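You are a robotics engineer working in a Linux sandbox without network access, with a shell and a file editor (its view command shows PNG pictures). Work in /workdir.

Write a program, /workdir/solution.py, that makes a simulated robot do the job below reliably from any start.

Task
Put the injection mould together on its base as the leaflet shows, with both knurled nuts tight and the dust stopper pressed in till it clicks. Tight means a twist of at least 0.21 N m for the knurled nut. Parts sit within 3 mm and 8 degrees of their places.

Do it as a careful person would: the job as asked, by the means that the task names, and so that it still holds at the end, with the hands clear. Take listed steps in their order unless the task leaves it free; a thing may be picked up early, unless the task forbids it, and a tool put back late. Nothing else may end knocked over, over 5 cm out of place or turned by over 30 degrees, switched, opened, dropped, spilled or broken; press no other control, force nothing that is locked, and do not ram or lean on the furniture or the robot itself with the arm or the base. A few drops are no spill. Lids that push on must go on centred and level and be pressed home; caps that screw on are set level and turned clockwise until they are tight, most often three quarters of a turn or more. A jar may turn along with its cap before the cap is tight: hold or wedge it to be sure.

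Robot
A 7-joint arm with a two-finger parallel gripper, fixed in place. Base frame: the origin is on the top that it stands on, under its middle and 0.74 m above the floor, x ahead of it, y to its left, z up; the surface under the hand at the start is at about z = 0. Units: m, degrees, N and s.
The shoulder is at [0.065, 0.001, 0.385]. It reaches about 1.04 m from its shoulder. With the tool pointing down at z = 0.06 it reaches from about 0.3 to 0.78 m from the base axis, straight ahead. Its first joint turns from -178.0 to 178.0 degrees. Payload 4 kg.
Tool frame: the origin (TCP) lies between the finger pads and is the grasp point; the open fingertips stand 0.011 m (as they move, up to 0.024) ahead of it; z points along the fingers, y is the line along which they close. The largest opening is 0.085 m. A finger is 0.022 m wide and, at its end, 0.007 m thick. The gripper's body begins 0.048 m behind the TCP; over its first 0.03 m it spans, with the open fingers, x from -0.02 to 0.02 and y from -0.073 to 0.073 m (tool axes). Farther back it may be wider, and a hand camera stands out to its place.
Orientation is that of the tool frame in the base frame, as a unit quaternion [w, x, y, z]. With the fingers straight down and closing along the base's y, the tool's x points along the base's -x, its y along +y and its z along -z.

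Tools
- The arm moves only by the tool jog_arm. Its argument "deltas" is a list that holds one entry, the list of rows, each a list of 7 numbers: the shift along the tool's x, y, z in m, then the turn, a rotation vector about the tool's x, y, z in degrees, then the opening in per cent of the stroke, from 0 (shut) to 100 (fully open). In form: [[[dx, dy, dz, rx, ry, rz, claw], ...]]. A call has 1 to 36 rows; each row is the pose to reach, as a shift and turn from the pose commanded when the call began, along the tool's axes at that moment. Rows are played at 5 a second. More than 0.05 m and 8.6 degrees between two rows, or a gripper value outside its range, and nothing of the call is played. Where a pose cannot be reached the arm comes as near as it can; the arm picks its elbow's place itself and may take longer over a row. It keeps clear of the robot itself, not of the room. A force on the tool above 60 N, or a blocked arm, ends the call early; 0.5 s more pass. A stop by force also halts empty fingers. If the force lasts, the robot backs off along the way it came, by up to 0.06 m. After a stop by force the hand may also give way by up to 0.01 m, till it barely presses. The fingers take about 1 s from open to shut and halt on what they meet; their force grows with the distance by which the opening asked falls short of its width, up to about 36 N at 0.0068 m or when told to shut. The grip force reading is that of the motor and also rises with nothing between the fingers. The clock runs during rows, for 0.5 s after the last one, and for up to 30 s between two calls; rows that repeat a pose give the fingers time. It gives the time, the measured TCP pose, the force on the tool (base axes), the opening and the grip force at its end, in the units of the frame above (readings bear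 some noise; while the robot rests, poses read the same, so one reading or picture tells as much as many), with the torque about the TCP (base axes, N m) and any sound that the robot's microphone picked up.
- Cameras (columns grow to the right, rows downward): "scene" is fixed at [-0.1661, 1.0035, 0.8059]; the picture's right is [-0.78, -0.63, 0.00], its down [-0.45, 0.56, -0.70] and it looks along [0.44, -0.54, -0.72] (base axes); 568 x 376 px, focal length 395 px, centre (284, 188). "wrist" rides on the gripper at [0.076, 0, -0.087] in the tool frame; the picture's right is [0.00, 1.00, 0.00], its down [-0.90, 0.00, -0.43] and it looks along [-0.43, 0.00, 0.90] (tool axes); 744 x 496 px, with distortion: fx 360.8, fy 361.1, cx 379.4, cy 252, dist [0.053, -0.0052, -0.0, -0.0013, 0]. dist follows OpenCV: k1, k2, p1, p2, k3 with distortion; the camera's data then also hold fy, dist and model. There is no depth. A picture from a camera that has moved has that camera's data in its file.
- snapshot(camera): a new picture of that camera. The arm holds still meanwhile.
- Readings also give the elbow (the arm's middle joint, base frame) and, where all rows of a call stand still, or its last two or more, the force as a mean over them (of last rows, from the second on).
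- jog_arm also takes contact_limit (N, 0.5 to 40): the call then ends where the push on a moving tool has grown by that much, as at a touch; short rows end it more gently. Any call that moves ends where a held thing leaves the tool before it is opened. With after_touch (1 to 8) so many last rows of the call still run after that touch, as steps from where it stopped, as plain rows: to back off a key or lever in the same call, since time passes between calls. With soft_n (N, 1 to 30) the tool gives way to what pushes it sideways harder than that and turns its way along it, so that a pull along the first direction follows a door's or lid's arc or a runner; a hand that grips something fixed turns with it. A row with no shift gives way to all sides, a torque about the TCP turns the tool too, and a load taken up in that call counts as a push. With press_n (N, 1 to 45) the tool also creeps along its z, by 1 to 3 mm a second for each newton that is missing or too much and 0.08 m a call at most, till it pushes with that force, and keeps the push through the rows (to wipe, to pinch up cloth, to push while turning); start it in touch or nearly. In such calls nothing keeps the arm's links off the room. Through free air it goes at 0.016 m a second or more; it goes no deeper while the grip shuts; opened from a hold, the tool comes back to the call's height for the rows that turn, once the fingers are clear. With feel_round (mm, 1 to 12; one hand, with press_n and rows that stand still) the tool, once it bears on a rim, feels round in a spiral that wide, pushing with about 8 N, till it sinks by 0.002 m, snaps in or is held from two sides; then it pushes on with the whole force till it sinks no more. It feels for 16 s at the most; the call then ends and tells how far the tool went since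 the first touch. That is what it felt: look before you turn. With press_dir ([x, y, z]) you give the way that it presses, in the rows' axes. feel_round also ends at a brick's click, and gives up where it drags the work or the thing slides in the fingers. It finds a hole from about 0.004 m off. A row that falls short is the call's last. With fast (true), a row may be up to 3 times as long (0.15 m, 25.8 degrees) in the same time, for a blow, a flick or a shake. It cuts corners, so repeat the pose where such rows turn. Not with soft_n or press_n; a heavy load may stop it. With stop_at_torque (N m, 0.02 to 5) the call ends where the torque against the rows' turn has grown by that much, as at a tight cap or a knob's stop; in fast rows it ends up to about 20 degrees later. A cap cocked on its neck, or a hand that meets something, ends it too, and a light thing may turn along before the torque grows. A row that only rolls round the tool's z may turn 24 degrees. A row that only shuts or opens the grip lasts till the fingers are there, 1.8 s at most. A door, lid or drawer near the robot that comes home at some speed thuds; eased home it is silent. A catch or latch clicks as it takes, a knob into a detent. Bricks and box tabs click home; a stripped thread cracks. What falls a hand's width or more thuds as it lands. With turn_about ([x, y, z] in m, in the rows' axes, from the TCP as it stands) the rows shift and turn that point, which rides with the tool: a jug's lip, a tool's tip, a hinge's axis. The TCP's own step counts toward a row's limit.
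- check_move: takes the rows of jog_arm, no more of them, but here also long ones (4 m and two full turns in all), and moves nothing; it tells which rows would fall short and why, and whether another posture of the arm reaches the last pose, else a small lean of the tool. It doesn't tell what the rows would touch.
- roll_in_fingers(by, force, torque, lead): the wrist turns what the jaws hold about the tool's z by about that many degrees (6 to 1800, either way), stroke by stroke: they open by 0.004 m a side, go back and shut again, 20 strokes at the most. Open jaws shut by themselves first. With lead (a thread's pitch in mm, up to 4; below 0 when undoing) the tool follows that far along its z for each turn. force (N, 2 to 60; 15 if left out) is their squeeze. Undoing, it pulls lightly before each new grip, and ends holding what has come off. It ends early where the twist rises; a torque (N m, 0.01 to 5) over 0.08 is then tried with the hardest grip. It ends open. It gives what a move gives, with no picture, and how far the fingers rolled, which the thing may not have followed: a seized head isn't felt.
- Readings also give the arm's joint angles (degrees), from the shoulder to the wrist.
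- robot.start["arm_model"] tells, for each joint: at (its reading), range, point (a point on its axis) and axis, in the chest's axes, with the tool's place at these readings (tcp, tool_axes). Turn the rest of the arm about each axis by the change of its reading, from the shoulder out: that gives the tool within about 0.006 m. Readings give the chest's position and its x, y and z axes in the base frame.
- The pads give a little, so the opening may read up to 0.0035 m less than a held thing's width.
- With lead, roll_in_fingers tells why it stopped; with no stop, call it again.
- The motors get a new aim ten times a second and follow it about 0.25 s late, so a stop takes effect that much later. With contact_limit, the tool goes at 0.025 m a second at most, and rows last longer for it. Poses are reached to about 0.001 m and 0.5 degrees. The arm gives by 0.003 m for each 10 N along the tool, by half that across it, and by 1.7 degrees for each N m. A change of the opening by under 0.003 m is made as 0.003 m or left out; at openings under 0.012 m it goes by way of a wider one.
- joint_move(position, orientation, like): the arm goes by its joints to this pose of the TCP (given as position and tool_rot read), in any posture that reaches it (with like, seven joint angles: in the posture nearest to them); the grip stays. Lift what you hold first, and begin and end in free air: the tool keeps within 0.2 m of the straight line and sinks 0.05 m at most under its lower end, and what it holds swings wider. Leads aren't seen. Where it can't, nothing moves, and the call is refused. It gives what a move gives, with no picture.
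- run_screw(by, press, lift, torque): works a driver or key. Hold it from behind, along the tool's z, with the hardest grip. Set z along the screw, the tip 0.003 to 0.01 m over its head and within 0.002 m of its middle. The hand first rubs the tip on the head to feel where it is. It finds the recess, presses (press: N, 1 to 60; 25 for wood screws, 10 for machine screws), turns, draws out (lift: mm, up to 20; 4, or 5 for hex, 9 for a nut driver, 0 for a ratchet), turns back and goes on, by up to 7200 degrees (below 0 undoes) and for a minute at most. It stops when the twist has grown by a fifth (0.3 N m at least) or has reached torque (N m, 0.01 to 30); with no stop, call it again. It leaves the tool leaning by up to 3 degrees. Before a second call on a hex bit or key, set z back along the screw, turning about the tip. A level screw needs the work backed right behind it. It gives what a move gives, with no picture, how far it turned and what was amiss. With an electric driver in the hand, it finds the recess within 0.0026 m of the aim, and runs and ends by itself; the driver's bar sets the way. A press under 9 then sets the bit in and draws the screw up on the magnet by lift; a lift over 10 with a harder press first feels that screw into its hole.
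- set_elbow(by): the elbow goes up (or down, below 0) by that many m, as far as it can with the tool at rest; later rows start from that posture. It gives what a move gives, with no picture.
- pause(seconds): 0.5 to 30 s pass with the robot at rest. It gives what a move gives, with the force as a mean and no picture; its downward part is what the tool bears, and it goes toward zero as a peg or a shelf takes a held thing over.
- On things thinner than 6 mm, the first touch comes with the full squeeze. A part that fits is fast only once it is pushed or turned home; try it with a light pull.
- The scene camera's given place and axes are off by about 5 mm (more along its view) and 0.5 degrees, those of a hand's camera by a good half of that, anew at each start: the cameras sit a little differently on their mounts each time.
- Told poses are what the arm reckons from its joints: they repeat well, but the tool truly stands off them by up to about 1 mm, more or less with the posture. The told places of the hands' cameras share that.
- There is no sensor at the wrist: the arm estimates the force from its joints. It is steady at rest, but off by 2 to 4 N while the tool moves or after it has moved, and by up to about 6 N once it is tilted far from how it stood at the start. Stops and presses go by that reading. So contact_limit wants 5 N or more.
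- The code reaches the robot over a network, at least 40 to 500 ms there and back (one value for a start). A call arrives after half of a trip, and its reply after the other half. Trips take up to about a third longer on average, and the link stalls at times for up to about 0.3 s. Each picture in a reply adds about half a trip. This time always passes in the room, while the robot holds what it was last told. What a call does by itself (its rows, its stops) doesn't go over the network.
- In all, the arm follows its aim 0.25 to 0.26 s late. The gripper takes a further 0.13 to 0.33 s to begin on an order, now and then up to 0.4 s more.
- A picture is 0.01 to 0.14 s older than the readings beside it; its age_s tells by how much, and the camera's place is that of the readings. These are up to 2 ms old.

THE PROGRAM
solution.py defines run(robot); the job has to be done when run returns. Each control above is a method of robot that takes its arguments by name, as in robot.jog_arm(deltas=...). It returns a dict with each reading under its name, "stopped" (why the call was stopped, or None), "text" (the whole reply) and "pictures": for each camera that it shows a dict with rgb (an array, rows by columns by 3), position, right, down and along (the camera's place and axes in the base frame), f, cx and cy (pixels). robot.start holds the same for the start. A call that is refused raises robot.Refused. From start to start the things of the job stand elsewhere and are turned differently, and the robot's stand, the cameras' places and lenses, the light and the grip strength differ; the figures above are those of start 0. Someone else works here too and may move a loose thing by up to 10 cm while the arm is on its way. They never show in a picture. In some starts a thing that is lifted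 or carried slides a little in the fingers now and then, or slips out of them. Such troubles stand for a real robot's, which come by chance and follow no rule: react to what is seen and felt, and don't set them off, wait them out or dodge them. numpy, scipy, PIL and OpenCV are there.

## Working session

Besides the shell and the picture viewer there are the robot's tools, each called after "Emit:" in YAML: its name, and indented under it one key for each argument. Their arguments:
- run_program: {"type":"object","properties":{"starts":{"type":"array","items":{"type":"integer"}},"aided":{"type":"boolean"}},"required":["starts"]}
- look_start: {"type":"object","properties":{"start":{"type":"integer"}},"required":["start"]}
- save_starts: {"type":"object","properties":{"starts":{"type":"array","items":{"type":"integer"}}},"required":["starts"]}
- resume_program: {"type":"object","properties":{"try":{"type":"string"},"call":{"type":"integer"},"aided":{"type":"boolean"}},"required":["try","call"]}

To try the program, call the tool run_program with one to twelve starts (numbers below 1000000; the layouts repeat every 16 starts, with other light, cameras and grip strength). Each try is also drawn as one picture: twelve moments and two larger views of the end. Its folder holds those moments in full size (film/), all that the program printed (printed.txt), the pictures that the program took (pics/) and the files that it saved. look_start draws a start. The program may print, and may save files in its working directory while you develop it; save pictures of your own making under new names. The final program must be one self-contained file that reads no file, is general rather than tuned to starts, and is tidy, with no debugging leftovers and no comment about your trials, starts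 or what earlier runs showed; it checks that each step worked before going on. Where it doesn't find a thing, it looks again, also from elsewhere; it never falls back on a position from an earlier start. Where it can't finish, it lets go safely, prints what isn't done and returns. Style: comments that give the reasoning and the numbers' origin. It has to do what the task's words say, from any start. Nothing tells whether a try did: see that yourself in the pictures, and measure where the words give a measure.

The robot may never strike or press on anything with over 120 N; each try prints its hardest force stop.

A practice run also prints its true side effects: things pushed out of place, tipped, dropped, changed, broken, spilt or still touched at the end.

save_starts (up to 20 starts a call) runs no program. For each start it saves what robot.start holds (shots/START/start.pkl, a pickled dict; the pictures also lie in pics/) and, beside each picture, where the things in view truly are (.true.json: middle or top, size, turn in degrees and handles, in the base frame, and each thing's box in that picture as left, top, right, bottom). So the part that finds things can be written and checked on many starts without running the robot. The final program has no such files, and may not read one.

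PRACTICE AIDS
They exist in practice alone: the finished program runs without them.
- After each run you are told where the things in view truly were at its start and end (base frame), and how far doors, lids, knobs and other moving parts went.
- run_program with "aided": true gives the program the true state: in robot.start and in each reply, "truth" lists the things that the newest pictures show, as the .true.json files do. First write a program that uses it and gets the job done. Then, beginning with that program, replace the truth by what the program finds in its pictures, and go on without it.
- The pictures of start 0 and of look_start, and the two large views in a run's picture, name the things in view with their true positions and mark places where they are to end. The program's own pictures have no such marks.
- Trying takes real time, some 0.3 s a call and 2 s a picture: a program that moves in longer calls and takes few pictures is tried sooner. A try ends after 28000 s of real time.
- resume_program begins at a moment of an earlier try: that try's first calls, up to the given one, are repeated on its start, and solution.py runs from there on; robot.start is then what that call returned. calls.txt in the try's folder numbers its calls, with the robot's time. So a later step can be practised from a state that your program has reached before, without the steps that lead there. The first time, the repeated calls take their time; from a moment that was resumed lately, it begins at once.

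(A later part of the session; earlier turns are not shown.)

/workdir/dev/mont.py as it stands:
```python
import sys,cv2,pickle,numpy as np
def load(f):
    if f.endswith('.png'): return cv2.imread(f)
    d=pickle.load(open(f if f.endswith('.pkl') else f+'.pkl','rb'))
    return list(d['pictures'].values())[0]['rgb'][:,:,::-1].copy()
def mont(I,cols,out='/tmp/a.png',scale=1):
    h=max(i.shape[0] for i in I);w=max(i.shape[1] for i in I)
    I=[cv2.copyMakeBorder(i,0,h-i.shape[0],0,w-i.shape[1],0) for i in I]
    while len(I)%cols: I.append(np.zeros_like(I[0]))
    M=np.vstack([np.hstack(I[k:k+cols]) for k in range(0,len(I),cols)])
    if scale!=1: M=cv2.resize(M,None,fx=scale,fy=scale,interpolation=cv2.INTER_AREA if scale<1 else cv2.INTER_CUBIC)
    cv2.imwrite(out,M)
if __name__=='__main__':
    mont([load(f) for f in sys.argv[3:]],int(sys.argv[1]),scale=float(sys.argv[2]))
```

```bash
cd /workdir; cat src/f_find.py
```

```text
# ---------------------------------------------------------------------------------------------
# Finding things: a patch of colour tells where to look, the edges tell what lies there and how.
# ---------------------------------------------------------------------------------------------
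KINDS = {"blue": ["cavity"], "red": ["ejector", "stopper"], "yellow": ["insert", "ring", "spring"],
         "wood": ["rack"], "grey": ["base", "core", "retainer", "spacer", "nut", "bush", "pin"]}
COLOUR_OF = {kind: colour for colour, kinds in KINDS.items() for kind in kinds}
# How far a guess may be off, along and about x, y and z, in mm and degrees.
ON_TABLE, FALLEN = (8, 8, 0.3, 0.3, 0.3, 8), (5, 5, 0.5, 3, 3, 8)
IN_HOLE, ANYHOW = (0.6, 0.6, 2, 0.7, 0.7, 0.7), (3, 3, 3, 8, 8, 8)


def match(kind, rest, picture, patch):
    """Slides the outline of a thing over a patch, turned every way; returns the two best guesses."""
    shape = SHAPES[kind]
    rows, columns = np.nonzero(patch)
    centre = np.array([columns.mean(), rows.mean()])
    level = apply(rest, shape.solids[shape.solids[:, 3:6].prod(1).argmax(), :3])[2]
    spot = picture.on_level(centre, level)[0] * (1, 1, 0)
    radius = shape.radius * picture.focal[0] / norm(spot - picture.eye)
    # Scaled down so that a turn of half a step moves the outline by less than two pixels.
    scale = min(1.0, 26 / radius)
    half = int(1.6 * radius * scale) + 3
    slide = int(scale * (max(np.ptp(rows), np.ptp(columns)) / 3 + 0.4 * radius)) + 2
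    size = 2 * (half + slide) + 1
    windows = []
    for field, gain in zip((*picture.grain, patch.astype(np.float32)), (scale ** -0.5, scale ** -0.5, 0.4)):
        field = cv2.getRectSubPix(field, (round(size / scale),) * 2, tuple(centre))
        field = cv2.GaussianBlur(cv2.resize(field, (size, size), interpolation=cv2.INTER_AREA), (0, 0), 0.8)
        windows.append(np.lib.stride_tricks.sliding_window_view(gain * field, (2 * slide + 1,) * 2))
    upright = abs(rest[2, 2]) > 0.99
    sweep = 1 if kind in ROUND and upright else 360 if kind in (*ROUND, "rack") or not upright else 180
    guesses = []
    for yaw in range(0, sweep, 12 if radius < 20 else 6):
        pose = shift(*spot) @ turn(z=yaw) @ rest
        edges = shape.outline(apply(inv(pose), picture.eye))
        pixels = picture.project(apply(pose, edges[:, :3]))
        along = picture.project(apply(pose, edges[:, :3] + 0.1 * edges[:, 3:6])) - pixels
        inside = (pixels + pixels[::-1] + pixels.mean(0)) / 3
        score = 0
        for window, points, weight in zip(windows, (pixels, pixels, inside), (*doubled(along).T, 1)):
            cells = np.clip(np.round((points - centre) * scale).astype(int) + half, 0, 2 * half)
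            weight = (weight * edges[:, 6] / edges[:, 6].sum()).astype(np.float32)
            score = score + np.tensordot(weight, window[cells[:, 1], cells[:, 0]], 1)
        _, score, _, cell = cv2.minMaxLoc(score)
        guesses.append((score, yaw, centre + (np.array(cell) - slide) / scale))
    best = []
    for score, yaw, pixel in sorted(guesses, key=lambda guess: -guess[0]):
        if len(best) < 2 and all(abs(wrap(yaw - other[1], sweep)) > 20 for other in best):
            best.append((score, yaw, picture.on_level(pixel, level)[0] * (1, 1, 0)))
    return [(score, Thing(kind, shift(*place) @ turn(z=yaw) @ rest)) for score, yaw, place in best]


def find_leaflet(scene):
    """The leaflet is the largest patch of fine dark print on white in the scene camera's picture."""
    light = scene.rgb.mean(2)
    paper = cv2.morphologyEx(light, cv2.MORPH_CLOSE, np.ones((5, 5), np.uint8))
    pale = norm(scene.hue - np.median(scene.hue, (0, 1))) < 0.3
    ink = (light < 0.8 * paper) & (paper > 0.8 * np.median(light)) & pale
    for patch in split(cv2.GaussianBlur(ink.astype(np.float32), (0, 0), 6) > 0.1, 2000):
        for _, leaflet in match("leaflet", RESTS["leaflet"][0], scene, patch):
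            if fit([leaflet], [scene], (30, 30, 0.3, 0.3, 0.3, 8), reaches=(8, 6, 4, 3, 2, 2))[0] > 0.45:
                return leaflet
    return None


def split(mask, least):
    """The connected patches of at least so many pixels, largest first."""
    _, labels, sizes, _ = cv2.connectedComponentsWithStats(mask.astype(np.uint8), connectivity=4)
    sizes = sizes[1:, cv2.CC_STAT_AREA]
    return [labels == k + 1 for k in np.argsort(-sizes) if sizes[k] >= least]


def unexplained(picture, things):
    """The mask of the open table top, and for each colour what no known thing accounts for."""
    table = np.zeros(picture.rgb.shape[:2], np.uint8)
    pieces = split(picture.coloured("table"), table.size / 50)
    if pieces:
        cv2.fillConvexPoly(table, cv2.convexHull(cv2.findNonZero(np.any(pieces, 0).astype(np.uint8))), 1)
    table = table > 0
    hand = picture.shadow(picture.hand, picture.tool, 5) | picture.shadow(SHAPES["stand"], np.eye(4), 2)
    masks = {colour: picture.coloured(colour) & ~hand for colour in KINDS}
    for thing in things:
        if thing.kind in ("leaflet", "prop"):
            table &= ~picture.shadow(thing.shape, thing.pose, 5)
        elif thing.kind in COLOUR_OF:
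            free = ~picture.shadow(thing.shape, thing.pose, 2)
            # Holes look grey, and the rim of a coloured part looks like wood.
            for colour in ("grey", "wood", COLOUR_OF[thing.kind]):
                masks[colour] &= free
    for colour, mask in masks.items():
        masks[colour] = cv2.morphologyEx((mask & table).astype(np.uint8), cv2.MORPH_OPEN, np.ones((3, 3))) > 0
    return table | hand, masks


def view_of(thing, picture, things):
    """The share of the thing's outline that the picture can show."""
    points = apply(thing.pose, thing.shape.points[::3])
    return picture.sees(points, near_line_of_sight(thing, things, picture.eye)).mean()


def has_colour(thing, picture, things):
    """The share of the thing's colour in what the picture shows of its upper side. Where metal
    glares, the colour cannot be told."""
    shape, random = thing.shape, np.random.default_rng(0)
    points = random.uniform(shape.low, shape.high, (400, 3))
    points = apply(thing.pose, points[shape.distance(points) < -0.8])
    points[:, 2] = 0.25 * points[:, 2] + 0.75 * points[:, 2].max()
    points = points[picture.sees(points, near_line_of_sight(thing, things, picture.eye))]
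    columns, rows = np.round(picture.project(points)).astype(int).T
    glare = picture.rgb[rows, columns].max(1) > 250
    return np.maximum(picture.coloured(COLOUR_OF[thing.kind])[rows, columns], 0.35 * glare).sum() / (len(rows) + 1)


def judge(thing, pictures, things, play, reaches=(3, 2, 1.5), trust=0.0):
    """Fits a thing to the nearest pictures that show its place, and gives it a merit from 0 to 1:
    the share of its edges that are found. Without the right colour, it keeps the share trust of that."""
    share = 0.3 if thing.kind == "pin" or thing.lowest > 5 else 0.6
    witnesses = [picture for picture in pictures if view_of(thing, picture, things) > share]
    witnesses = sorted(witnesses, key=lambda picture: norm(picture.eye - thing.middle))[:4]
    thing.merit = fit([thing], witnesses, play, things, reaches)[0] if witnesses else 0.0
    if witnesses and thing.kind != "pin":  # a polished pin has the colour of what is round it
        thing.merit *= np.clip(2 * np.mean([has_colour(thing, view, things) for view in witnesses]), trust, 1)
    return thing.merit


def settle(thing, pictures, things):
    """A long thing still fits fairly well when it is slid along itself or has one side astray,
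    so a middling fit is begun anew from all round, for as long as that makes it better."""
    if thing.kind in LONG and thing.merit < 0.7 and thing.lean < 5 and thing.lowest < 2:
        length, others = thing.shape.high[0], [other for other in things if other is not thing]
        ways = (0, 180) if thing.kind == "rack" else (0,)
        starts = [shift(x) @ turn(z=way) for x in np.arange(-length, length, 8) for way in ways]
        starts += [shift(y=y) @ turn(z=yaw) for y in (-8, -4, 0, 4, 8) for yaw in (-3, 0, 3)]
        rivals = [Thing(thing.kind, thing.pose @ start) for start in starts]
        best = max(rivals, key=lambda rival: judge(rival, pictures, others, ON_TABLE, (5, 3, 2, 1.5)))
        log('   settle', desc(thing), '->', desc(best))  # DEV
        if best.merit > thing.merit + 0.03:
            thing.pose, thing.merit = best.pose, best.merit
            settle(thing, pictures, things)


def table_round(thing, picture, things):
    """The share of a ring round the thing on which the table shows, if nothing known hides it."""
    ring = apply(shift(*thing.middle[:2]), circle(2 * thing.shape.radius + 10, 0)[:, :3])
    ring = ring[picture.sees(ring, things)]
    columns, rows = np.round(picture.project(ring)).astype(int).T
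    return picture.coloured("table")[rows, columns].mean() if len(ring) else 1.0


def grazes(picture, place):
    """A grazing view from afar places a thing badly."""
    off = picture.eye - place
    return norm(off[:2]) > 2 * off[2] + 100


def identify(patch, colour, picture, pictures, things):
    """The best guess of each kind at what a patch shows, judged by all pictures of its place."""
    rows, columns = np.nonzero(patch)
    spot = picture.on_level((columns.mean(), rows.mean()))[0] * (1, 1, 0)
    if grazes(picture, spot):
        return []
    found = []
    for fallen in (False, True):
        guesses = []
        for kind in KINDS[colour]:
            for rest in RESTS[kind][1:] * lacking(kind, things) if fallen else RESTS[kind][:1]:
                # Only the top of a metal part may show its colour, and patches may run together.
                if 0.12 < patch.sum() / (picture.shadow(SHAPES[kind], shift(*spot) @ rest).sum() + 1) < 2.5:
                    guesses += match(kind, rest, picture, patch)
        for _, thing in sorted(guesses, key=lambda guess: -guess[0])[:5]:
            if view_of(thing, picture, things) > 0.5:
                play = FALLEN if fallen else ON_TABLE
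                fit([thing], [picture], play, things, (4, 3, 2))
                judge(thing, pictures, things, play)
                explains = (picture.shadow(thing.shape, thing.pose, 2) & patch).sum() / patch.sum()
                thing.merit *= min(1, 1.3 * explains) * (0.9 if fallen else 1)
                # A piece of the table's edge looks like a fallen pin; other benches have other colours.
                if table_round(thing, picture, things) >= (0.7 if fallen else 0.15):
                    DBG(thing, explains, table_round(thing, picture, things))  # DEV
                    found.append(thing)
    best = {thing.kind: thing for thing in sorted(found, key=lambda thing: thing.merit)}
    return sorted(best.values(), key=lambda thing: -thing.merit)


def scan(picture, pictures, things, least, colours=tuple(KINDS)):
    """Adds what is new in the picture to the list of things, if its merit is at least so high."""

    def believed(thing):
        # A piece of a large part can look like a fallen small one, so those are believed last.
        if thing.merit < least or (thing.lean > 5 and least > 0.45):
            return False
        # One too many may be a known one that someone has moved, by 100 mm at most.
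        moved = thing.merit > 0.6 and thing.lean < 5 and any(
            other.kind == thing.kind and (other.merit < 0.6 or norm(other.middle - thing.middle) < 130)
            for other in things)
        # A small part may lie in a hole of a part of another colour.
        rivals = [other for other in things if COLOUR_OF.get(other.kind, colour) == colour]
        return (moved or lacking(thing.kind, things)) and gap(thing, rivals) > -4

    table, masks = unexplained(picture, things)
    for colour in colours:
        mask = masks[colour]
        while patches := split(mask, 20):
            patch = patches[0]
            key = cv2.boundingRect(patch.astype(np.uint8))
            around = (cv2.dilate(patch.astype(np.uint8), np.ones((7, 7))) > 0) & ~patch
            # A sliver of the floor, the wall or the leaflet has the table on one side only.
            if key not in picture.guesses and table[around].mean() > 0.72:
                picture.guesses[key] = identify(patch, colour, picture, pictures, things)
            thing = next(filter(believed, picture.guesses.get(key, ())), None)
            if thing:
                settle(thing, pictures, things)
                things.append(thing)
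            mask &= ~(picture.shadow(thing.shape, thing.pose, 2) if thing else patch)


def attitudes(kind):
    """Turns of a part about its middle, so close that neighbours differ by about 5 mm at its rim."""
    shape = SHAPES[kind]
    step = max(np.degrees(5 / shape.radius), 8)
    for tip in np.arange(0, 50 if kind in PLATES else 91 if kind in (*EITHER_WAY_UP, "ring") else 181, step):
        yaws = np.linspace(0, 360, int(360 * np.sin(np.radians(tip)) / step) + 1, endpoint=False)
        for yaw, spin in itertools.product(yaws, [0] if kind in ROUND else np.arange(0, 180, step)):
            yield turn(z=yaw) @ turn(y=tip) @ turn(z=spin) @ shift(*-shape.middle)


def skyline(things, places):
    """How high the things rise over these places on the table, found by halving."""
    heights = np.zeros(len(places))
    for step in 64 / 2 ** np.arange(8):
        probes = places + (heights + step)[:, None] * UP
        heights += step * np.any([thing.hides(probes, 1e6 * UP, -1) for thing in things], 0)
    return heights


def familiar(picture, things):
    """Two masks: the edges of the known things, and what the hand and the leaflet's print take up."""
    edges, taken = np.zeros(picture.rgb.shape[:2], np.uint8), picture.shadow(picture.hand, picture.tool, 3)
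    for thing in things:
        points = apply(thing.pose, thing.shape.outline(apply(inv(thing.pose), picture.eye))[:, :3])
        for pixel in picture.project(points[picture.sees(points, near_line_of_sight(thing, things, picture.eye))]):
            cv2.circle(edges, np.round(pixel).astype(int), 3, 1, -1)
        if thing.kind == "leaflet":
            taken |= picture.shadow(thing.shape, thing.pose, 5)
    return edges > 0, taken


def novelty(kind, picture, things):
    """The picture's grain and the part's colour, each less what the known things account for."""
    edges, taken = familiar(picture, things)
    colour = picture.coloured(COLOUR_OF[kind]) & ~picture.shadow(picture.hand, picture.tool, 3)
    for thing in things:
        if COLOUR_OF.get(thing.kind) == COLOUR_OF[kind]:
            colour &= ~picture.shadow(thing.shape, thing.pose, 1)
    fields = np.dstack([*(grain * ~(edges | taken) for grain in picture.grain), colour]).astype(np.float32)
    return cv2.GaussianBlur(fields, (0, 0), max(1.3, SHAPES[kind].radius / 30))


def is_borne(thing, things):
    """Whether a thing rests on the table or on something, rather than in the air or under the table."""
    levels = np.array([apply(rest, thing.shape.middle)[2] for rest in RESTS[thing.kind]])
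    supports = [other for other in things if other.kind != "leaflet"]  # which is too steep
    return thing.lowest > -4 and (gap(thing, supports) < 2.5 or abs(levels - thing.middle[2]).min() < 3)


def hunt(kind, spot, pictures, things):
    """Looks for a part that has fallen on or against other things: it is laid on them in every
    attitude and at every place round the spot. Returns the guesses that fit and do not float."""
    shape, random = SHAPES[kind], np.random.default_rng(0)
    cell, span = max(3, shape.radius / 14), 145
    count = int((span + shape.radius) / cell) + 1
    grid = np.mgrid[-count:count + 1, -count:count + 1].reshape(2, -1).T
    places = np.c_[spot[:2] + cell * grid, np.zeros(len(grid))]
    heights, inner = skyline(things, places), np.flatnonzero(cell * norm(grid) < span)
    fields = [novelty(kind, picture, things) for picture in pictures]

    def score(attitude, middles, samples):
        total = 0
        for picture, field in zip(pictures, fields):
            edges = shape.outline(apply(inv(attitude), picture.eye - middles.mean(0)))
            size = edges[:, 6].sum() ** 0.3  # a longer outline that fits is better evidence
            edges = edges[random.choice(len(edges), samples, p=edges[:, 6] / edges[:, 6].sum())]
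            points = apply(attitude, edges[:, :3])
            pixels = picture.project(middles[:, None] + points)
            further = apply(attitude, edges[:, :3] + 0.1 * edges[:, 3:6])
            along = picture.project(middles.mean(0) + further) - picture.project(middles.mean(0) + points)
            grain = (picture.sample(pixels, field)[..., :2] * doubled(along)).sum(2)
            colour = picture.sample(0.6 * pixels + 0.4 * pixels.mean(1, keepdims=True), field)[..., 2]
            total = total + size * (grain + 0.3 * colour).mean(1)
        return total

    guesses = []
    for attitude in attitudes(kind):
        points = apply(attitude, shape.points[::3])
        under = np.round(points[:, :2] / cell).astype(int) @ (2 * count + 1, 1)
        middles = places[inner] + (heights[inner[:, None] + under] - points[:, 2]).max(1)[:, None] * UP
        middles = middles[np.argsort(-score(attitude, middles, 10))[:60]]
        # It may have sunk into a pocket or a hole, which the skyline does not show.
        middles = np.vstack([middles - sunk * UP for sunk in (0, 3, 6, 9)])
        scores = score(attitude, middles, 60)
        guesses.append((scores.max(), Thing(kind, shift(*middles[scores.argmax()]) @ attitude)))
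    guesses = [thing for _, thing in sorted(guesses, key=lambda guess: -guess[0])[:60]]
    return [thing for thing in guesses
            if judge(thing, pictures, things, ANYHOW, (6, 4, 3, 2, 1.5)) > 0.48 and is_borne(thing, things)]


def fine_grain(picture, things):
    """The grain of the sharp edges alone, which leaves shadows out. Known edges count less."""
    edges, taken = familiar(picture, things)
    smooth = np.clip(cv2.GaussianBlur(picture.rgb, (0, 0), 0.7), 0, 255).astype(np.uint8)
    sharp = np.pad((cv2.Canny(smooth, 40, 70, L2gradient=True) > 0)[8:-8, 8:-8], 8) & ~taken
    return np.dstack([grain * sharp * (1 - 0.7 * edges) for grain in picture.grain]).astype(np.float32)


def flanked(ends, picture, field):
    """How well an edge runs along either side of each of many pins, which are given by their ends."""
    head, tip = picture.project(ends[:, :1]), picture.project(ends[:, 1:])
    along = (tip - head) / (norm(tip - head)[..., None] + 1e-6)
    depth = apply(inv(picture.pose), ends.mean(1, keepdims=True))[..., 2:]
    aside = along[..., ::-1] * (1, -1) * 3 * picture.focal / depth  # the shank's radius is 3 mm
    axis, grain = head + np.linspace(0, 1, 14)[:, None] * (tip - head), doubled(along[:, 0])
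    flanks = [picture.sample(axis + side * aside, field) for side in (1, -1)]
    both = np.minimum(*(np.einsum("nki,ni->nk", flank, grain) for flank in flanks))
    # The root prefers some evidence in every picture to much in one; a view from the end tells little.
    return np.sqrt(np.maximum(both.mean(1), 0) * np.minimum(norm(tip - head)[:, 0] / 40, 1) + 0.008)


def hunt_pins(spot, pictures, things):
    """A pin is too thin for a grid of guesses. A million are strewn round the spot instead, and
    the best are shaken less and less till they lie between two edges in all the pictures."""
    random, length = np.random.default_rng(0), SHAPES["pin"].high[2]
    grains = [fine_grain(picture, things) for picture in pictures]
    fine, coarse = ([cv2.GaussianBlur(grain, (0, 0), blur) for grain in grains] for blur in (1, 2.2))

    def score(ends, fields):
        return sum(flanked(ends, *view) for view in zip(pictures, fields)) * (ends[..., 2].min(1) > 0)

    def to_length(ends):
        way = np.diff(ends, axis=1)
        return ends.mean(1, keepdims=True) + way * [[-0.5], [0.5]] * length / norm(way)[..., None]

    best, count = [], (30000, 1, 3)
    for level in range(3, 76, 2):
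        middles = spot * (1, 1, 0) + random.uniform((-130, -130, level), (130, 130, level), count)
        # Of those that are high enough to stand, half do so, or nearly.
        ways = random.normal(size=count) + random.choice((0, 0, 4, 30), count) * UP * (level > 35)
        ends = to_length(middles + ways * [[-1], [1]])
        ends[..., 2] = np.clip(ends[..., 2], 2, 2 * level - 2)
        ends = to_length(ends)
        best.append(ends[np.argsort(-score(ends, coarse))[:15]])
    best = np.vstack(best)
    for shake in np.geomspace(4, 0.5, 16):
        slides = random.normal(size=(50, len(best), 1, 1)) * np.diff(best, axis=1) / 30
        moves = shake * (random.normal(size=(50, *best.shape)) + slides)
        tries = np.array([best] + [to_length(best + move) for move in moves])
        scores = score(np.vstack(tries), coarse if shake > 2 else fine).reshape(len(tries), -1)
        best = tries[scores.argmax(0), np.arange(len(best))]
    distinct = []
    for ends in best[np.argsort(-scores.max(0))]:
        if len(distinct) < 50 and all(abs(ends - other).max() > 6 for other in distinct):
            distinct += [ends, ends[::-1]]
    poses = [frame(head, Rotation.align_vectors([tip - head], [UP])[0].as_matrix()) for head, tip in distinct]
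    guesses = [Thing("pin", pose @ shift(z=slide)) for pose in poses for slide in (-6, -3, 0, 3, 6)]
    # A mirror image fits too, but lies inside what mirrors it.
    return [pin for pin in guesses if judge(pin, pictures, things, ANYHOW) > 0.45 and is_borne(pin, things)
            and all(thing.distance(pin.middle) > 0 for thing in things)]
```

```bash
cd /workdir; cat src/h_plan.py; cat dev/hooks.py; cat dev/x5.py; cat dev/q1.py; ls runs/042_start90 runs/042_start95 | head -80
```

```text
# ---------------------------------------------------------------------------------------------
# Planning grips.
# ---------------------------------------------------------------------------------------------
# For each kind, best first: the height of the pinch on the part, how far the fingertips reach
# past it, the yaw of the tool on the part, and the width there. The tips stay 2 mm or more above
# the table or a shoulder, and the palm above the posts and pins.
PINCHES = {
    "spacer": [(46, 6, 0, 56), (46, 6, 90, 26), (26, 6, 0, 56), (26, 6, 90, 26)],
    "insert": [(16, 3, 0, 35), (16, 3, 90, 20.6), (7, 3, 0, 40), (7, 3, 90, 26)],
    "ejector": [(6, 3.5, 0, 56)], "retainer": [(5, 2.3, 0, 56)],
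    "core": [(10, 7, 0, 56)], "cavity": [(9, 6, 0, 56)],
    "pin": [(46, 5, 0, 6), (54, 5, 0, 6), (30, 4, 0, 6), (16, 4, 0, 6), (67, 5, 0, 6)],  # by its top it swivels
    "spring": [(24, 6, 0, 16), (14, 4, 0, 16)], "nut": [(8, 5, 0, 29.4), (10, 3, 0, 29.4)],
    "bush": [(26, 5, 0, 26), (30, 3, 0, 26), (22, 3, 0, 26)], "ring": [(6, 3.5, 0, 52)],
    "stopper": [(13, 3.5, 0, 19.8), (16, 3, 0, 19.8), (10, 3, 0, 19.8)],
}
STEEPEST = 53   # at a larger lean of the tool the wrist comes down on the table
HOVER = 70      # the camera's axis crosses the tool's about so far ahead of the TCP


@dataclasses.dataclass
class Plan:
    tool: np.ndarray    # the tool's pose in the part's frame
    width: float
    pick: np.ndarray    # the part's pose, turned within its symmetry to suit the grip
    opening: float
    cost: float


def hand_at(pose, opening):
    return Thing("hand", pose, hand_shape(round(opening), True))


def upright_over(spot, height, opening):
    """The tool pose with the fingertips so high over a spot, and the camera away from the robot.
    It leans only as far as the arm's reach asks."""
    x, y, _ = spot - SHOULDER
    tips = shift(*spot + height * UP) @ turn(z=np.degrees(np.arctan2(y, x)))
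    poses = [tips @ turn(y=lean) @ shift(z=fingertip(opening)) @ DOWN for lean in sorted(range(-15, 16), key=abs)]
    return next(filter(reachable, poses), poses[0])


def alike(kind, pose):
    """The poses in which the part would look and fit the same."""
    step = 180
    if kind in ROUND:
        across = np.cross(UP, pose[:3, 2])
        if norm(across) < 0.15:
            step = 15
        else:  # its y is laid level, for the fingers to close along
            across /= norm(across)
            pose = frame(pose[:3, 3], np.c_[np.cross(across, pose[:3, 2]), across, pose[:3, 2]])
    poses = [pose @ turn(z=yaw) for yaw in range(0, 360, step)]
    if kind in EITHER_WAY_UP and pose[2, 2] < 0.5:
        poses += [other @ shift(z=SHAPES[kind].high[2]) @ turn(y=180) for other in poses]
    return poses


def grips(kind, *leans):
    """The ways to hold a part while it leans by these angles: (cost, tool pose in its frame, width)."""
    # Leaning pads come down on the table with a corner, so a lying part is taken near that corner.
    asides = np.linspace(-8.5, 8.5, 9) if max(leans) > 15 else (0, 2.5, -2.5, 6.5, -6.5)
    found = []
    for (rank, (height, depth, yaw, width)), tilt, shallower, aside in itertools.product(
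            enumerate(PINCHES[kind]), np.arange(-180, 180, 7.5), (0, 2), asides):
        tool_leans = [abs(abs(tilt) - lean) for lean in leans]
        if max(tool_leans) <= STEEPEST:
            tool = (shift(z=height) @ turn(z=yaw) @ turn(y=tilt) @ DOWN
                    @ shift(aside, 0, depth - shallower - fingertip(width)))
            cost = sum(tool_leans) / 16 + 1.5 * rank + shallower * (1 if depth > 3 else 2) + abs(aside) / 3
            found.append((cost, tool, width))
    if kind == "pin" and min(leans) > 80:  # one that lies along a wall can still be shifted by its ends
        for yaw, aside, depth in itertools.product((90, -90), asides, (5, 4, 3, 2)):
            tool = shift(z=38) @ turn(y=-leans[0]) @ turn(z=yaw) @ DOWN @ shift(aside, 0, depth - fingertip(76))
            found.append((9 - depth + abs(aside) / 3, tool, 76))
    return sorted(found, key=lambda grip: grip[0])


def stands(poses, tool, width, steepest, short=0.0):
    """Those of the part's poses in which the hand comes from above and stays clear of the table,
    each with the hand's pose.

    short: so far above its place the part may be let go, if the hand cannot follow further.
    """
    poses = np.reshape(poses, (-1, 4, 4))
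    hands = shift(z=short) @ poses @ tool
    fine = (abs(hands[:, 2, 1]) < 0.75) & (-hands[:, 2, 2] > np.cos(np.radians(steepest + 0.5)))
    fine[fine] = (hand_shape(round(width), True).points @ hands[fine, 2, :3].T + hands[fine, 2, 3] > 1.2).all(0)
    return list(zip(poses[fine], hands[fine]))


def best_stand(stands, width, things, spares=(12, 6)):
    """Of these stands, that in which the hand best gets in and out: (cost, pose, opening)."""
    twists = [abs(stance(hand)[TWIST]) + abs(stance(hand)[ROLL]) / 2 for _, hand in stands]
    best = None
    for twist, (pose, hand) in sorted(zip(twists, stands), key=lambda choice: choice[0]):
        cost = max(twist - 60, 0) / 25 + twist / 200
        if best and best[0] <= cost:
            break
        if not all(map(reachable, (hand, hand @ shift(z=-HOVER), shift(z=120) @ hand))):
            continue
        for spare in spares:
            if best and best[0] <= cost + (spares[0] - spare) / 4:
                break
            room = 8.0
            for back in (0, 8, 16, 30, 50, HOVER):
                room = gap(hand_at(hand @ shift(z=-back), width + spare), things, room)
                if room > 1.5 and back:
                    room = gap(hand_at(shift(z=back) @ hand, width), things, room)
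                if room <= 1.5:
                    break
            total = cost + (spares[0] - spare) / 4 + (8 - room)
            if room > 1.5 and not (best and best[0] <= total):
                best = (total, pose, width + spare)
    return best


def plan_move(part, goals, things, steepest=STEEPEST, skew=0, tried=()):
    """The best grip that takes the part from where it is to one of the goals, or None.

    skew: the fingers come so many degrees askew, and turn the part as they shut.
    tried: the tool poses of earlier attempts; what has failed twice is not done a third time.
    """

    def failures(hand):
        return sum(norm((hand - pose)[:3, 3]) < 15 and norm(turn_of(inv(pose) @ hand)) < 25 for pose in tried)

    others = [thing for thing in things if thing is not part]
    picks, puts = alike(part.kind, part.pose), [pose for goal in goals for pose in alike(part.kind, goal)]
    if skew:
        picks = [about(part.middle, turn(z=side * skew)) @ pose for pose in picks for side in (1, -1)]
    model, best, first = Thing(part.kind, np.eye(4)), None, np.inf
    leans = [min(angle(pose[:3, 2], UP) for pose in poses) for poses in (picks, puts)]
    for cost, tool, width in grips(part.kind, *leans):
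        if best and cost > min(best.cost, first + 3):
            break
        here, there = stands(picks, tool, width, STEEPEST), stands(puts, tool, width, steepest, 2.5)
        here = [(pose, hand) for pose, hand in here if failures(hand) < 2]
        if not (here and there and gap(hand_at(tool, width + 1.5), [model], 1.0) > 0.1):
            continue
        # Askew, the part is wider between the pads.
        between = apply(inv(here[0][1]) @ part.pose, part.shape.points)
        askew = 2 * np.abs(between[np.abs(between[:, 0]) < 13, 1]).max(initial=width / 2) - width
        pick = best_stand(here, width, others, (askew + 9,) if skew else (12, 6))
        put = pick and best_stand(there, width, others)
        if put and not (best and best.cost <= cost + pick[0] + put[0]):
            best, first = Plan(tool, width, *pick[1:], cost + pick[0] + put[0]), min(first, cost)
    return best


def steepest_for(kind):
    """A nut is turned while it is held, so the tool must stand nearly upright on it."""
    return 15 if kind == "nut" else STEEPEST


def plan_seating(part, seat, things, tried=()):
    return plan_move(part, [seat.pose], things, steepest_for(part.kind), tried=tried)


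def strain(pose):
    """How far a pose is from an easy one: upright, untwisted, the wrist bent and not too near."""
    distance, _, _, _, _, bend, twist = stance(pose)
    return angle(pose[:3, 2], -UP) + abs(twist) / 10 + max(300 - distance, 0) + 2 * max(25 - abs(bend), 0)


def fingers_behind(part, axes, aside, things):
    """The tool pose with the shut fingertips just behind a part, to push it along the x of the
    axes, and how far they are from it; None if the hand cannot get there."""
    points = apply(inv(axes), apply(part.pose, part.shape.points))
    rear = points[abs(points[:, 1] - aside) < 11, 0].min(initial=0)
    height = max(part.lowest + 3, part.middle[2] - 8)
    tools = [axes @ shift(rear, aside) @ turn(y=lean) @ turn(z=twist) @ DOWN
             for lean in range(-50, 51, 5) for twist in (0, 180, 90, -90)]
    for tool in sorted((shift(z=height - hand_at(tool, 0).lowest) @ tool for tool in tools), key=strain):
        for behind in range(-12, 50, 3):
            pose = shift(*-behind * axes[:3, 0]) @ tool
            if (space := gap(hand_at(pose, 0), [part])) > 5:
                way_in = [pose @ shift(z=-back) for back in (0, 20, 45, HOVER)]
                if all(reachable(step) and gap(hand_at(step, 0), things) > 3 for step in way_in):
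                    return pose, space
                break
    return None


def plan_nudge(part, seat, things, is_table):
    """For a part that cannot be gripped where it lies: the tool poses between which the shut
    fingertips push it to a better place. A plate that is pushed near one end also turns."""
    others = [thing for thing in things if thing is not part]
    fixed = [thing for thing in others if thing.kind not in PINCHES or thing.lowest > 2]
    flat, choices = part.kind in PLATES, []
    lengthwise = yaw_of(alike(part.kind, part.pose)[0] @ turn(z=90)) - 90
    for yaw, end, length in itertools.product(range(0, 360, 30), (0, 1, -1), (45, 80) if flat else (30, 55, 100)):
        axes = shift(*part.middle) @ turn(z=lengthwise + yaw)
        if flat and end and abs(wrap(yaw - 90, 180)) > 30:
            continue
        effect = shift(0.7 * length) @ turn(z=-0.45 * end * length) if flat and end else shift(length)
        moved = Thing(part.kind, axes @ effect @ inv(axes) @ part.pose)
        if gap(moved, fixed) > min(gap(part, fixed), 5) - (1 if flat else 5):  # a small part may graze
            # With the tool upright, the arm works from 300 to 715 mm from the shoulder.
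            beyond = max(abs(norm((moved.middle - SHOULDER)[:2]) - 507) - 207, 0)
            ahead = apply(axes, (length + part.shape.radius, 0, -part.middle[2]))
            cost = (beyond / 3 + length / 20 - gap(moved, others) + 15 * (not is_table(ahead))
                    + (abs(wrap(yaw, 90)) / 6 if flat else 8 * abs(end)))
            choices.append((cost, axes, end * (part.shape.high[0] - 18 if flat else 7), length, moved))
    pushes = []
    for cost, axes, aside, length, moved in sorted(choices, key=lambda choice: choice[0]):
        if len(pushes) < 6 and (found := fingers_behind(part, axes, aside, others)):
            start, end = found[0], shift(*(length + found[1]) * axes[:3, 0]) @ found[0]
            way = [pose @ shift(z=-back) for pose in straight(start, end, 10) for back in (0, 20, 45, HOVER)]
            if reachable(end) and all(gap(hand_at(pose, 0), fixed) > 3 for pose in way):
                overlap = max(-gap(hand_at(end, 0), others), 0)
                pushes.append((cost + 20 * (not plan_seating(moved, seat, others)) + overlap, start, end))
    return min(pushes, key=lambda push: push[0])[1:] if pushes else None
import pickle, time as _time, traceback as _tb
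np.set_printoptions(precision=2,suppress=True,linewidth=220)
_LOG=open('log.txt','w'); _N=[0,0]
def log(*a): print(*a,file=_LOG,flush=True)
def DBG(*a): pass
def desc(t): return f"{t.kind:8s} {t.middle[0]:6.1f} {t.middle[1]:6.1f} {t.middle[2]:5.1f} yaw {yaw_of(t.pose):4.0f} tilt {t.lean:3.0f} m {t.merit:.2f}"
def log_things(T):
    for t in T: log('  thing',desc(t))
_STD=('time','position','tool_rot','ft_force','wrist_torque','width','grasp_force','joint angles','elbow','chest position','chest axes','mean force',"joints allow a turn about the tool's z of")
def log_reply(arm):
    r=arm.reply; extra=[l for l in r['text'].split('\n') if l.split(':')[0] not in _STD]
    log(f"      . t {r['time']:.1f} p {arm.pose[:3,3].round(1)} F {r['ft_force']} T {r.get('wrist_torque')} w {arm.width:.1f} g {r['grasp_force']} q {np.round(r['joint angles']).astype(int)}",'|'.join(extra))
def keep_picture(arm,data):
    _N[0]+=1; d=dict(data); d['rgb']=cv2.imencode('.png',np.asarray(data['rgb']))[1] if 0 else None
    pickle.dump((d,arm.pose,arm.width,arm.mount.error,arm.mount.table),open(f'p{_N[0]:03d}.pkl','wb')); log('      . picture',_N[0])
def show(p,things,others=()):
    _N[1]+=1
    pickle.dump((_N[0],[(t.kind,t.pose,t.shape.solids,t.shape.marks) for t in things],[(t.kind,t.pose) for t in others if t not in things],p.mount.error),open(f'v{_N[1]:03d}.pkl','wb')); log('      . view',_N[1])
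def save_state(job):
    b=job.bench; T=b.things
    pickle.dump(([(t.kind,t.pose,t.merit) for t in T],[T.index(t) for t in b.mould],{},job.arm.mount.error,job.arm.mount.table,job.arm.reply['time'],[(p.told,p.focal,p.centre,p.lens,p.tool,np.packbits(p.coloured('table')[::4,::4])) for p in b.pictures]),open(f'state{len(b.mould)-1:02d}.pkl','wb'))
def load_state(job,state=None):
    if state or STATE:
        b=job.bench
        if hasattr(job.robot,'snapshot') and 'scene' not in job.robot.start['pictures']: job.robot.start['pictures']['scene']=job.robot.snapshot(camera='scene')['pictures']['scene']
        L,m,r,job.arm.mount.error,job.arm.mount.table,_,*PP=pickle.loads(state or STATE)
        b.things=[Thing(k,p) for k,p,_ in L]
        for t,l in zip(b.things,L): t.merit=l[2]
        b.mould=[b.things[i] for i in m]
        for told,f,c,lens,tool,m in (PP[0] if PP else []):
            p=Picture(dict(rgb=np.zeros((496,744,3)),position=told[:3,3]/1000,right=told[:3,0],down=told[:3,1],along=told[:3,2],f=f[0],fy=f[1],cx=c[0],cy=c[1],dist=lens),job.arm.mount,tool)
            p.masks['table']=np.unpackbits(m)[:124*186].reshape(124,186).repeat(4,0).repeat(4,1)>0; b.pictures.append(p)
def SLIP(job,poses): return poses
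def SEARCHED(job,seat,spot):
    b=job.bench; log('   search',seat.kind,spot.round(),'pictures to',_N[0],[(t['centre'],t['yaw'],t['tilt']) for t in _TRUTH if seat.kind in t['name'].split()[-2:] and ('plate' in t['name'])==(seat.kind in PLATES)])
    pickle.dump(([(t.kind,t.pose,t.merit) for t in b.things],len(b.mould),[b.things.index(t) for t in b.mould],seat.kind,seat.pose,spot,_N[0],list(_TRUTH)),open(f'search{_N[0]:03d}.pkl','wb'))
_TRUTH=[]

_R=[None]; _D={'phase':None,'done':set()}
_pick=Job.pick; _move=Job.move
def _drop(job,tag):
    _D['phase']=None; arm=job.arm
    log('   DROP',tag,job.held.kind,(arm.pose@job.grip)[:3,3].round())
    arm.set_fingers(job.span+7); arm.set_fingers(0); job.check_hold()
def pick(self,part,plan):
    if _R[0] is None: _R[0]=np.random.default_rng(SEED+int(abs(self.robot.start['joint angles'][0])*10+self.robot.start['pictures']['wrist']['f']*100))
    r=_R[0]; step=self.bench.steps_left()[0]; _D['phase']=None
    if step not in _D['done']:
        _D['done'].add(step)
        if r.random()<PROB.get(part.kind,PROB['']): _D['phase']=r.choice(list(PHASES))
    return _pick(self,part,plan)
def move(self,pose,*a,**k):
    ok=_move(self,pose,*a,**k)
    if self.held and _D['phase']=='A' and _R[0].random()<.6: _drop(self,'A')
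    return ok
Job.pick=pick; Job.move=move
def SLIP(job,poses):
    if job.held and _D['phase']:
        if poses is None: _drop(job,'C')
        elif _D['phase']=='A': _drop(job,'A')
        elif _D['phase']=='B':
            k=int(_R[0].integers(1,len(poses)+1)); job.arm.play(poses[:k]); _drop(job,'B'); return poses[k-1:]
    return poses
SEED=2; PROB={'':.35,'nut':.6,'pin':.3,'ring':.5,'insert':.5}; PHASES='AAABBBBBC'
exec(open('/workdir/dev/eng.py').read())
def case(run,n):
    L,nm,mi,kind,seat,spot,N,tr=pickle.load(open(f'/workdir/runs/{run}/search{n:03d}.pkl','rb'))
    T=[Thing(k,p) for k,p,_ in L]; P=[rp(run,k) for k in range(n-2,n+1)]
    return T,[T[i] for i in mi],kind,spot,P,tr
if __name__=='__main__':
  ims=[]
  for a in sys.argv[1:]:
    run,n=a.split(':'); T,M,kind,spot,P,tr=case(run,int(n))
    T=[t for t in T if not(t.kind=='pin' and t in M and judge(Thing('pin',t.pose),P,[o for o in T if o is not t],IN_HOLE)<.35)]
    t0=time.time(); G=hunt(kind,spot,P,T); print(a,kind,round(time.time()-t0,1),'s',tr)
    U=[]
    for g in G:
        if all(norm(g.middle-u.middle)>3 or angle(g.pose[:3,2],u.pose[:3,2])>10 for u in U): U.append(g)
    for g in U[:5]: print('   ',desc(g),'gap %.1f low %.1f'%(gap(g,T),g.lowest),[round(view_of(g,p,T),2) for p in P])
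    ims+=[draw(p,U[:1],T,s=3,box=300) for p in P]
  mont([i for i in ims if max(i.shape)<400],6)
runs/042_start90:
calls.txt
film
film.png
log.txt
p001.pkl
p002.pkl
p003.pkl
p004.pkl
p005.pkl
p006.pkl
p007.pkl
p008.pkl
p009.pkl
p010.pkl
p011.pkl
p012.pkl
p013.pkl
p014.pkl
p015.pkl
p016.pkl
p017.pkl
p018.pkl
p019.pkl
p020.pkl
p021.pkl
p022.pkl
p023.pkl
p024.pkl
p025.pkl
p026.pkl
p027.pkl
p028.pkl
p029.pkl
p030.pkl
p031.pkl
p032.pkl
p033.pkl
p034.pkl
p035.pkl
p036.pkl
p037.pkl
p038.pkl
p039.pkl
p040.pkl
p041.pkl
p042.pkl
p043.pkl
p044.pkl
p045.pkl
p046.pkl
p047.pkl
p048.pkl
p049.pkl
p050.pkl
p051.pkl
p052.pkl
p053.pkl
p054.pkl
p055.pkl
p056.pkl
p057.pkl
p058.pkl
p059.pkl
p060.pkl
p061.pkl
p062.pkl
p063.pkl
p064.pkl
p065.pkl
p066.pkl
p067.pkl
p068.pkl
p069.pkl
p070.pkl
p071.pkl
p072.pkl
p073.pkl
p074.pkl
p075.pkl
```

```bash
cd /workdir; for r in 042_start90 042_start95; do echo == $r; grep -v '^      \.' runs/$r/log.txt | grep -v 'refit\|thing\|mould 0.6' | head -40 | cut -c1-230; ls runs/$r | grep search | head -5 | tr '\n' ' '; done; cat dev/eng.py; cat dev/keep.sh; nproc
```

```text
== 042_start90
   hole pin       587.3  306.3  48.2 yaw    2 tilt   0 m 0.66
   hole pin       507.1  304.0  47.9 yaw    2 tilt   0 m 0.64
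   hole pin       467.4  302.8  48.0 yaw    2 tilt   0 m 0.60
   hole pin       547.2  304.9  47.4 yaw    2 tilt   0 m 0.55
   settle base      425.6  184.1  60.3 yaw   -0 tilt   0 m 0.61 -> base      425.6  184.1  60.3 yaw   -0 tilt   0 m 0.61
   settle base      425.8  184.7  60.6 yaw    0 tilt   0 m 0.46 -> base      425.9  185.0  60.8 yaw    0 tilt   0 m 0.47
base merit 0.6288182544536588
===== spacer (-70, 0, 20)
 plan spacer    315.8   44.4  26.0 yaw  163 tilt   0 m 0.79 (array([259.54,   9.78, 369.64,   0.06,   0.  ,  -7.04, -27.08]), 56, 68)
 plan spacer    316.3   44.9  26.0 yaw  163 tilt   0 m 0.82 (array([260.14,   9.84, 369.63,   0.07,   0.  ,  -6.92, -26.89]), 56, 68)
   last look 1.0 0 0.84
   grasp 56.1 tilt 0
   held 0.77 [ 0.03  0.32 60.46] moved [0.31 0.32 0.44] [ 0.07  0.86 -0.01]
   DROP B spacer [356. 186. 149.]
!! trouble the spacer slipped from the fingers [356.4 184.9 208.8] 135.9
   search spacer [356. 185. 174.] pictures to 20 []
   searched ['spacer     24.1  263.3  25.9 yaw  144 tilt   0 m 0.86']
 plan spacer     24.1  263.3  25.9 yaw  144 tilt   0 m 0.86 (array([331.87,  87.56, 362.63,   4.  , -14.51,  18.03, -20.04]), 26, 38)
 plan spacer     24.1  263.5  25.9 yaw  144 tilt   0 m 0.67 (array([332.23,  87.59, 362.6 ,   4.  , -14.34,  18.1 , -20.01]), 26, 38)
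   last look 1.0 0 0.84
   grasp 26.1 tilt 15
   held 0.82 [12.76  0.1  63.13] moved [0.3  0.1  0.01] [-0.08  0.24  0.06]
   held 0.88 [12.75  0.24 62.89] moved [-0.    0.13 -0.24] [-0.03  0.01  0.06]
   set down 0.2 spacer     -2.1  354.1  26.4 yaw    0 tilt   0 m 0.88
 plan spacer     -1.8  355.4  26.1 yaw    0 tilt   0 m 0.88 (array([361.84,  99.79, 369.71,   0.09,   0.  ,  11.23,  80.33]), 56, 68)
 plan spacer     -1.7  356.6  26.1 yaw    0 tilt   0 m 0.79 (array([362.93,  99.74, 369.73,   0.09,   0.  ,  11.39,  80.51]), 56, 68)
   last look 1.0 0 0.83
   grasp 56.1 tilt 0
   held 0.8 [ 0.37  0.13 60.11] moved [0.32 0.13 0.37] [ 0.01 -0.1  -0.03]
   held 0.8 [-0.24  0.18 59.76] moved [-0.61  0.05 -0.35] [ 0.   -0.26 -0.25]
   held 0.82 [-0.59  0.25 59.51] moved [-0.35  0.07 -0.24] [-0.08  0.05 -0.02]
   down [ 0.32  0.16 52.88] False
   felt [-0.56 -0.16 52.59] 
   held 0.83 [-0.37  0.35 59.49] moved [ 0.22  0.1  -0.03] [-0.05  0.28  0.15]
   held 0.8 [-0.13 -0.01 59.21] moved [ 0.24 -0.37 -0.27] [-0.04  0.18 -0.09]
   held 0.83 [-0.19 -0.02 59.11] moved [-0.05 -0.   -0.1 ] [-0.02 -0.03  0.03]
   down [ 0.47  0.35 52.89] False
   felt [ 0.75  0.1  52.59] 
   held 0.84 [-0.29  0.19 59.19] moved [-0.1   0.2   0.08] [-0.02 -0.67  0.11]
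   held 0.81 [-0.32  0.62 59.15] moved [-0.03  0.43 -0.04] [ 0.06 -0.08  0.07]
search020.pkl == 042_start95
   settle base      431.6 -170.3  60.8 yaw  135 tilt   0 m 0.62 -> base      431.6 -170.3  61.0 yaw  135 tilt   0 m 0.62
   hole pin       586.9 -129.2  48.2 yaw  -45 tilt   0 m 0.64
   hole pin       615.4 -157.6  47.9 yaw  -45 tilt   0 m 0.61
   hole pin       558.7 -101.2  47.9 yaw  -45 tilt   0 m 0.60
   hole pin       643.7 -185.8  48.1 yaw  -45 tilt   0 m 0.60
   settle base      431.9 -170.6  60.6 yaw  135 tilt   0 m 0.52 -> base      431.9 -170.7  60.3 yaw  135 tilt   0 m 0.53
base merit 0.6102955258079288
===== spacer (-70, 0, 20)
 plan spacer    148.4 -179.3  26.1 yaw  177 tilt   0 m 0.71 (array([282.28, -41.5 , 345.24,  -4.  ,  41.9 ,  14.48,  -4.33]), 56, 68)
 plan spacer    148.7 -179.2  26.1 yaw  177 tilt   0 m 0.71 (array([282.3 , -41.48, 345.34,  -4.  ,  41.84,  14.45,  -4.3 ]), 56, 68)
   last look 1.0 0 0.8
   grasp 56.0 tilt 22
   held 0.84 [16.58  0.15 56.9 ] moved [-0.32  0.15  0.11] [-0.03 -0.22  0.03]
   DROP B spacer [ 482. -219.  148.]
!! trouble the spacer slipped from the fingers [ 486.3 -224.1  207. ] 105.4
   search spacer [ 482. -220.  174.] pictures to 19 []
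   searched ['spacer    323.4  185.1  25.9 yaw   -0 tilt   0 m 0.76']
 plan spacer    323.4  185.1  25.9 yaw   -0 tilt   0 m 0.76 (array([321.07,  34.99, 369.53,   0.1 ,   0.  ,   4.28, -35.47]), 56, 68)
 plan spacer    323.5  185.7  25.9 yaw   -1 tilt   0 m 0.69 (array([321.5 ,  35.07, 369.5 ,   0.1 ,   0.  ,   4.35, -35.75]), 56, 68)
   last look 1.0 0 0.76
   grasp 56.0 tilt 0
   held poor 0.43
   held 0.79 [-1.14  0.04 63.73] moved [-1.1   0.04  3.79] [ 0.02 -0.84 -0.09]
   held 0.75 [-0.95 -0.13 63.84] moved [ 0.19 -0.17  0.11] [-0.03  0.15  0.05]
   held 0.67 [-0.68  0.11 63.98] moved [0.28 0.24 0.15] [ 0.01 -0.09  0.07]
   down [ 0.21  0.27 51.92] False
   felt [-0.11  0.05 51.73] 
   held poor 0.64
   held 0.64 [-1.13  0.51 63.96] moved [-0.45  0.4  -0.02] [ 0.04 -0.1   0.05]
   held 0.75 [-1.28  0.35 63.94] moved [-0.15 -0.15 -0.02] [-0.1   0.24  0.15]
   held 0.71 [-0.98  0.38 64.04] moved [0.3  0.03 0.1 ] [ 0.   -0.23 -0.02]
   down [ 0.07  0.17 51.77] False
   felt [-0.94 -0.18 51.77] 
   held poor 0.61
   held 0.61 [-1.08 -0.04 64.05] moved [-0.11 -0.42  0.  ] [-0.05 -0.02 -0.02]
   held 0.79 [-1.18  0.06 64.16] moved [-0.1   0.1   0.11] [-0.01  0.04 -0.01]
   held 0.73 [-1.36  0.01 64.07] moved [-0.18 -0.05 -0.09] [ 0.02  0.07 -0.04]
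   down [-0.16  0.23 51.63] False
   felt [-0.78  0.41 51.73] 
   held poor 0.64
search019.pkl search139.pkl search189.pkl search195.pkl search205.pkl import glob,pickle,sys,os
for _f in sorted(glob.glob('/workdir/src/[a-z]_*.py')): exec(compile(open(_f).read(),_f,'exec'))
sys.path.insert(0,'/workdir/dev')
from mont import mont
np.set_printoptions(precision=2,suppress=True,linewidth=200)
NOM=frame((75.5,0.8,-85.6),Rotation.from_matrix(np.c_[[0,1,0],[-0.9026,0,-0.4304],[-0.4304,0,0.9026]]).as_matrix())
def lp(f,mount):
    d=pickle.load(open(f if f.endswith('.pkl') else f+'.pkl','rb')); c=d['pictures']['wrist']
    p=Picture(c,mount,None,d.get('pose',d).get('width',0.085)*1000); p.tool=p.told@inv(NOM); p.name=f; return p
def T(kind,x,y,yaw=0,z=0): return Thing(kind,shift(x,y,z)@turn(z=yaw))
def draw(p,things,others=(),s=2,box=None,gamma=0.75):
    im=(255*(np.clip(p.rgb[:,:,::-1],0,255)/255)**gamma).astype(np.uint8); im=cv2.resize(im,None,fx=s,fy=s,interpolation=cv2.INTER_CUBIC); U=[]
    for t in things:
        e=t.shape.outline(apply(inv(t.pose),p.eye)); P=apply(t.pose,e[:,:3]); ok=p.sees(P,[o for o in {*things,*others} if o is not t])
        uv=p.project(P[ok]); U.append(uv)
        for u in uv: cv2.circle(im,tuple(((u+.5)*s*16-8).astype(int)),int(16*max(1,s/3)),(0,255,0),-1,cv2.LINE_AA,4)
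    if box and len(np.vstack(U)):
        U=np.vstack(U); lo=np.maximum(U.min(0)-12,0)*s; hi=(U.max(0)+12)*s
        im=im[int(lo[1]):int(hi[1]),int(lo[0]):int(hi[0])]; k=box/max(im.shape[:2]); im=cv2.resize(im,None,fx=k,fy=k,interpolation=cv2.INTER_AREA)
    return im
import json,time
def DBG(*a): pass
def log(*a): print(*a)
NAMES={'ejector plate':'ejector','retainer plate':'retainer','core plate':'core','cavity plate':'cavity','ejector pin':'pin','spacer block':'spacer','core insert':'insert','return spring':'spring','sprue bush':'bush','locating ring':'ring','knurled nut':'nut','dust stopper':'stopper'}
def truth(s):
    R=[]
    for c in ('scene','wrist'):
        for t in json.load(open(f'/workdir/shots/{s}/pics/000_{c}.true.json'))['things']:
            if t['name'] in NAMES: R.append((NAMES[t['name']],1000*np.array(t['centre']),t['yaw'],t['tilt']))
    return R
def desc(t): return f"{t.kind:9s} {t.middle[0]:6.1f} {t.middle[1]:6.1f} {t.middle[2]:5.1f} yaw {yaw_of(t.pose):5.0f} tilt {angle(t.pose[:3,2],UP):4.0f} m {t.merit:.2f}"

def rp(run,n,M=None):
    data,tool,w,e,tb=pickle.load(open(f'/workdir/runs/{run}/p{n:03d}.pkl','rb'))
    if M is None: M=Mount(); M.error=e; M.table=tb
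    data['rgb']=cv2.imread(f'/workdir/data/{run}/{n:03d}.png')[:,:,::-1]
    return Picture(data,M,tool,w)
#!/bin/bash
# keep the pictures of runs safe, named by picture number
for r in "$@"; do mkdir -p /workdir/data/$r; n=0; for f in $(ls /workdir/runs/$r/pics/*_wrist.png | grep -v '/000_' | sort -V); do n=$((n+1)); cp -n $f /workdir/data/$r/$(printf %03d $n).png; done; done
for r in "$@"; do cp -n /workdir/runs/$r/pics/000_scene.png /workdir/data/$r/scene.png; cp -n /workdir/runs/$r/pics/000_scene.json /workdir/data/$r/scene.json; done
2
```

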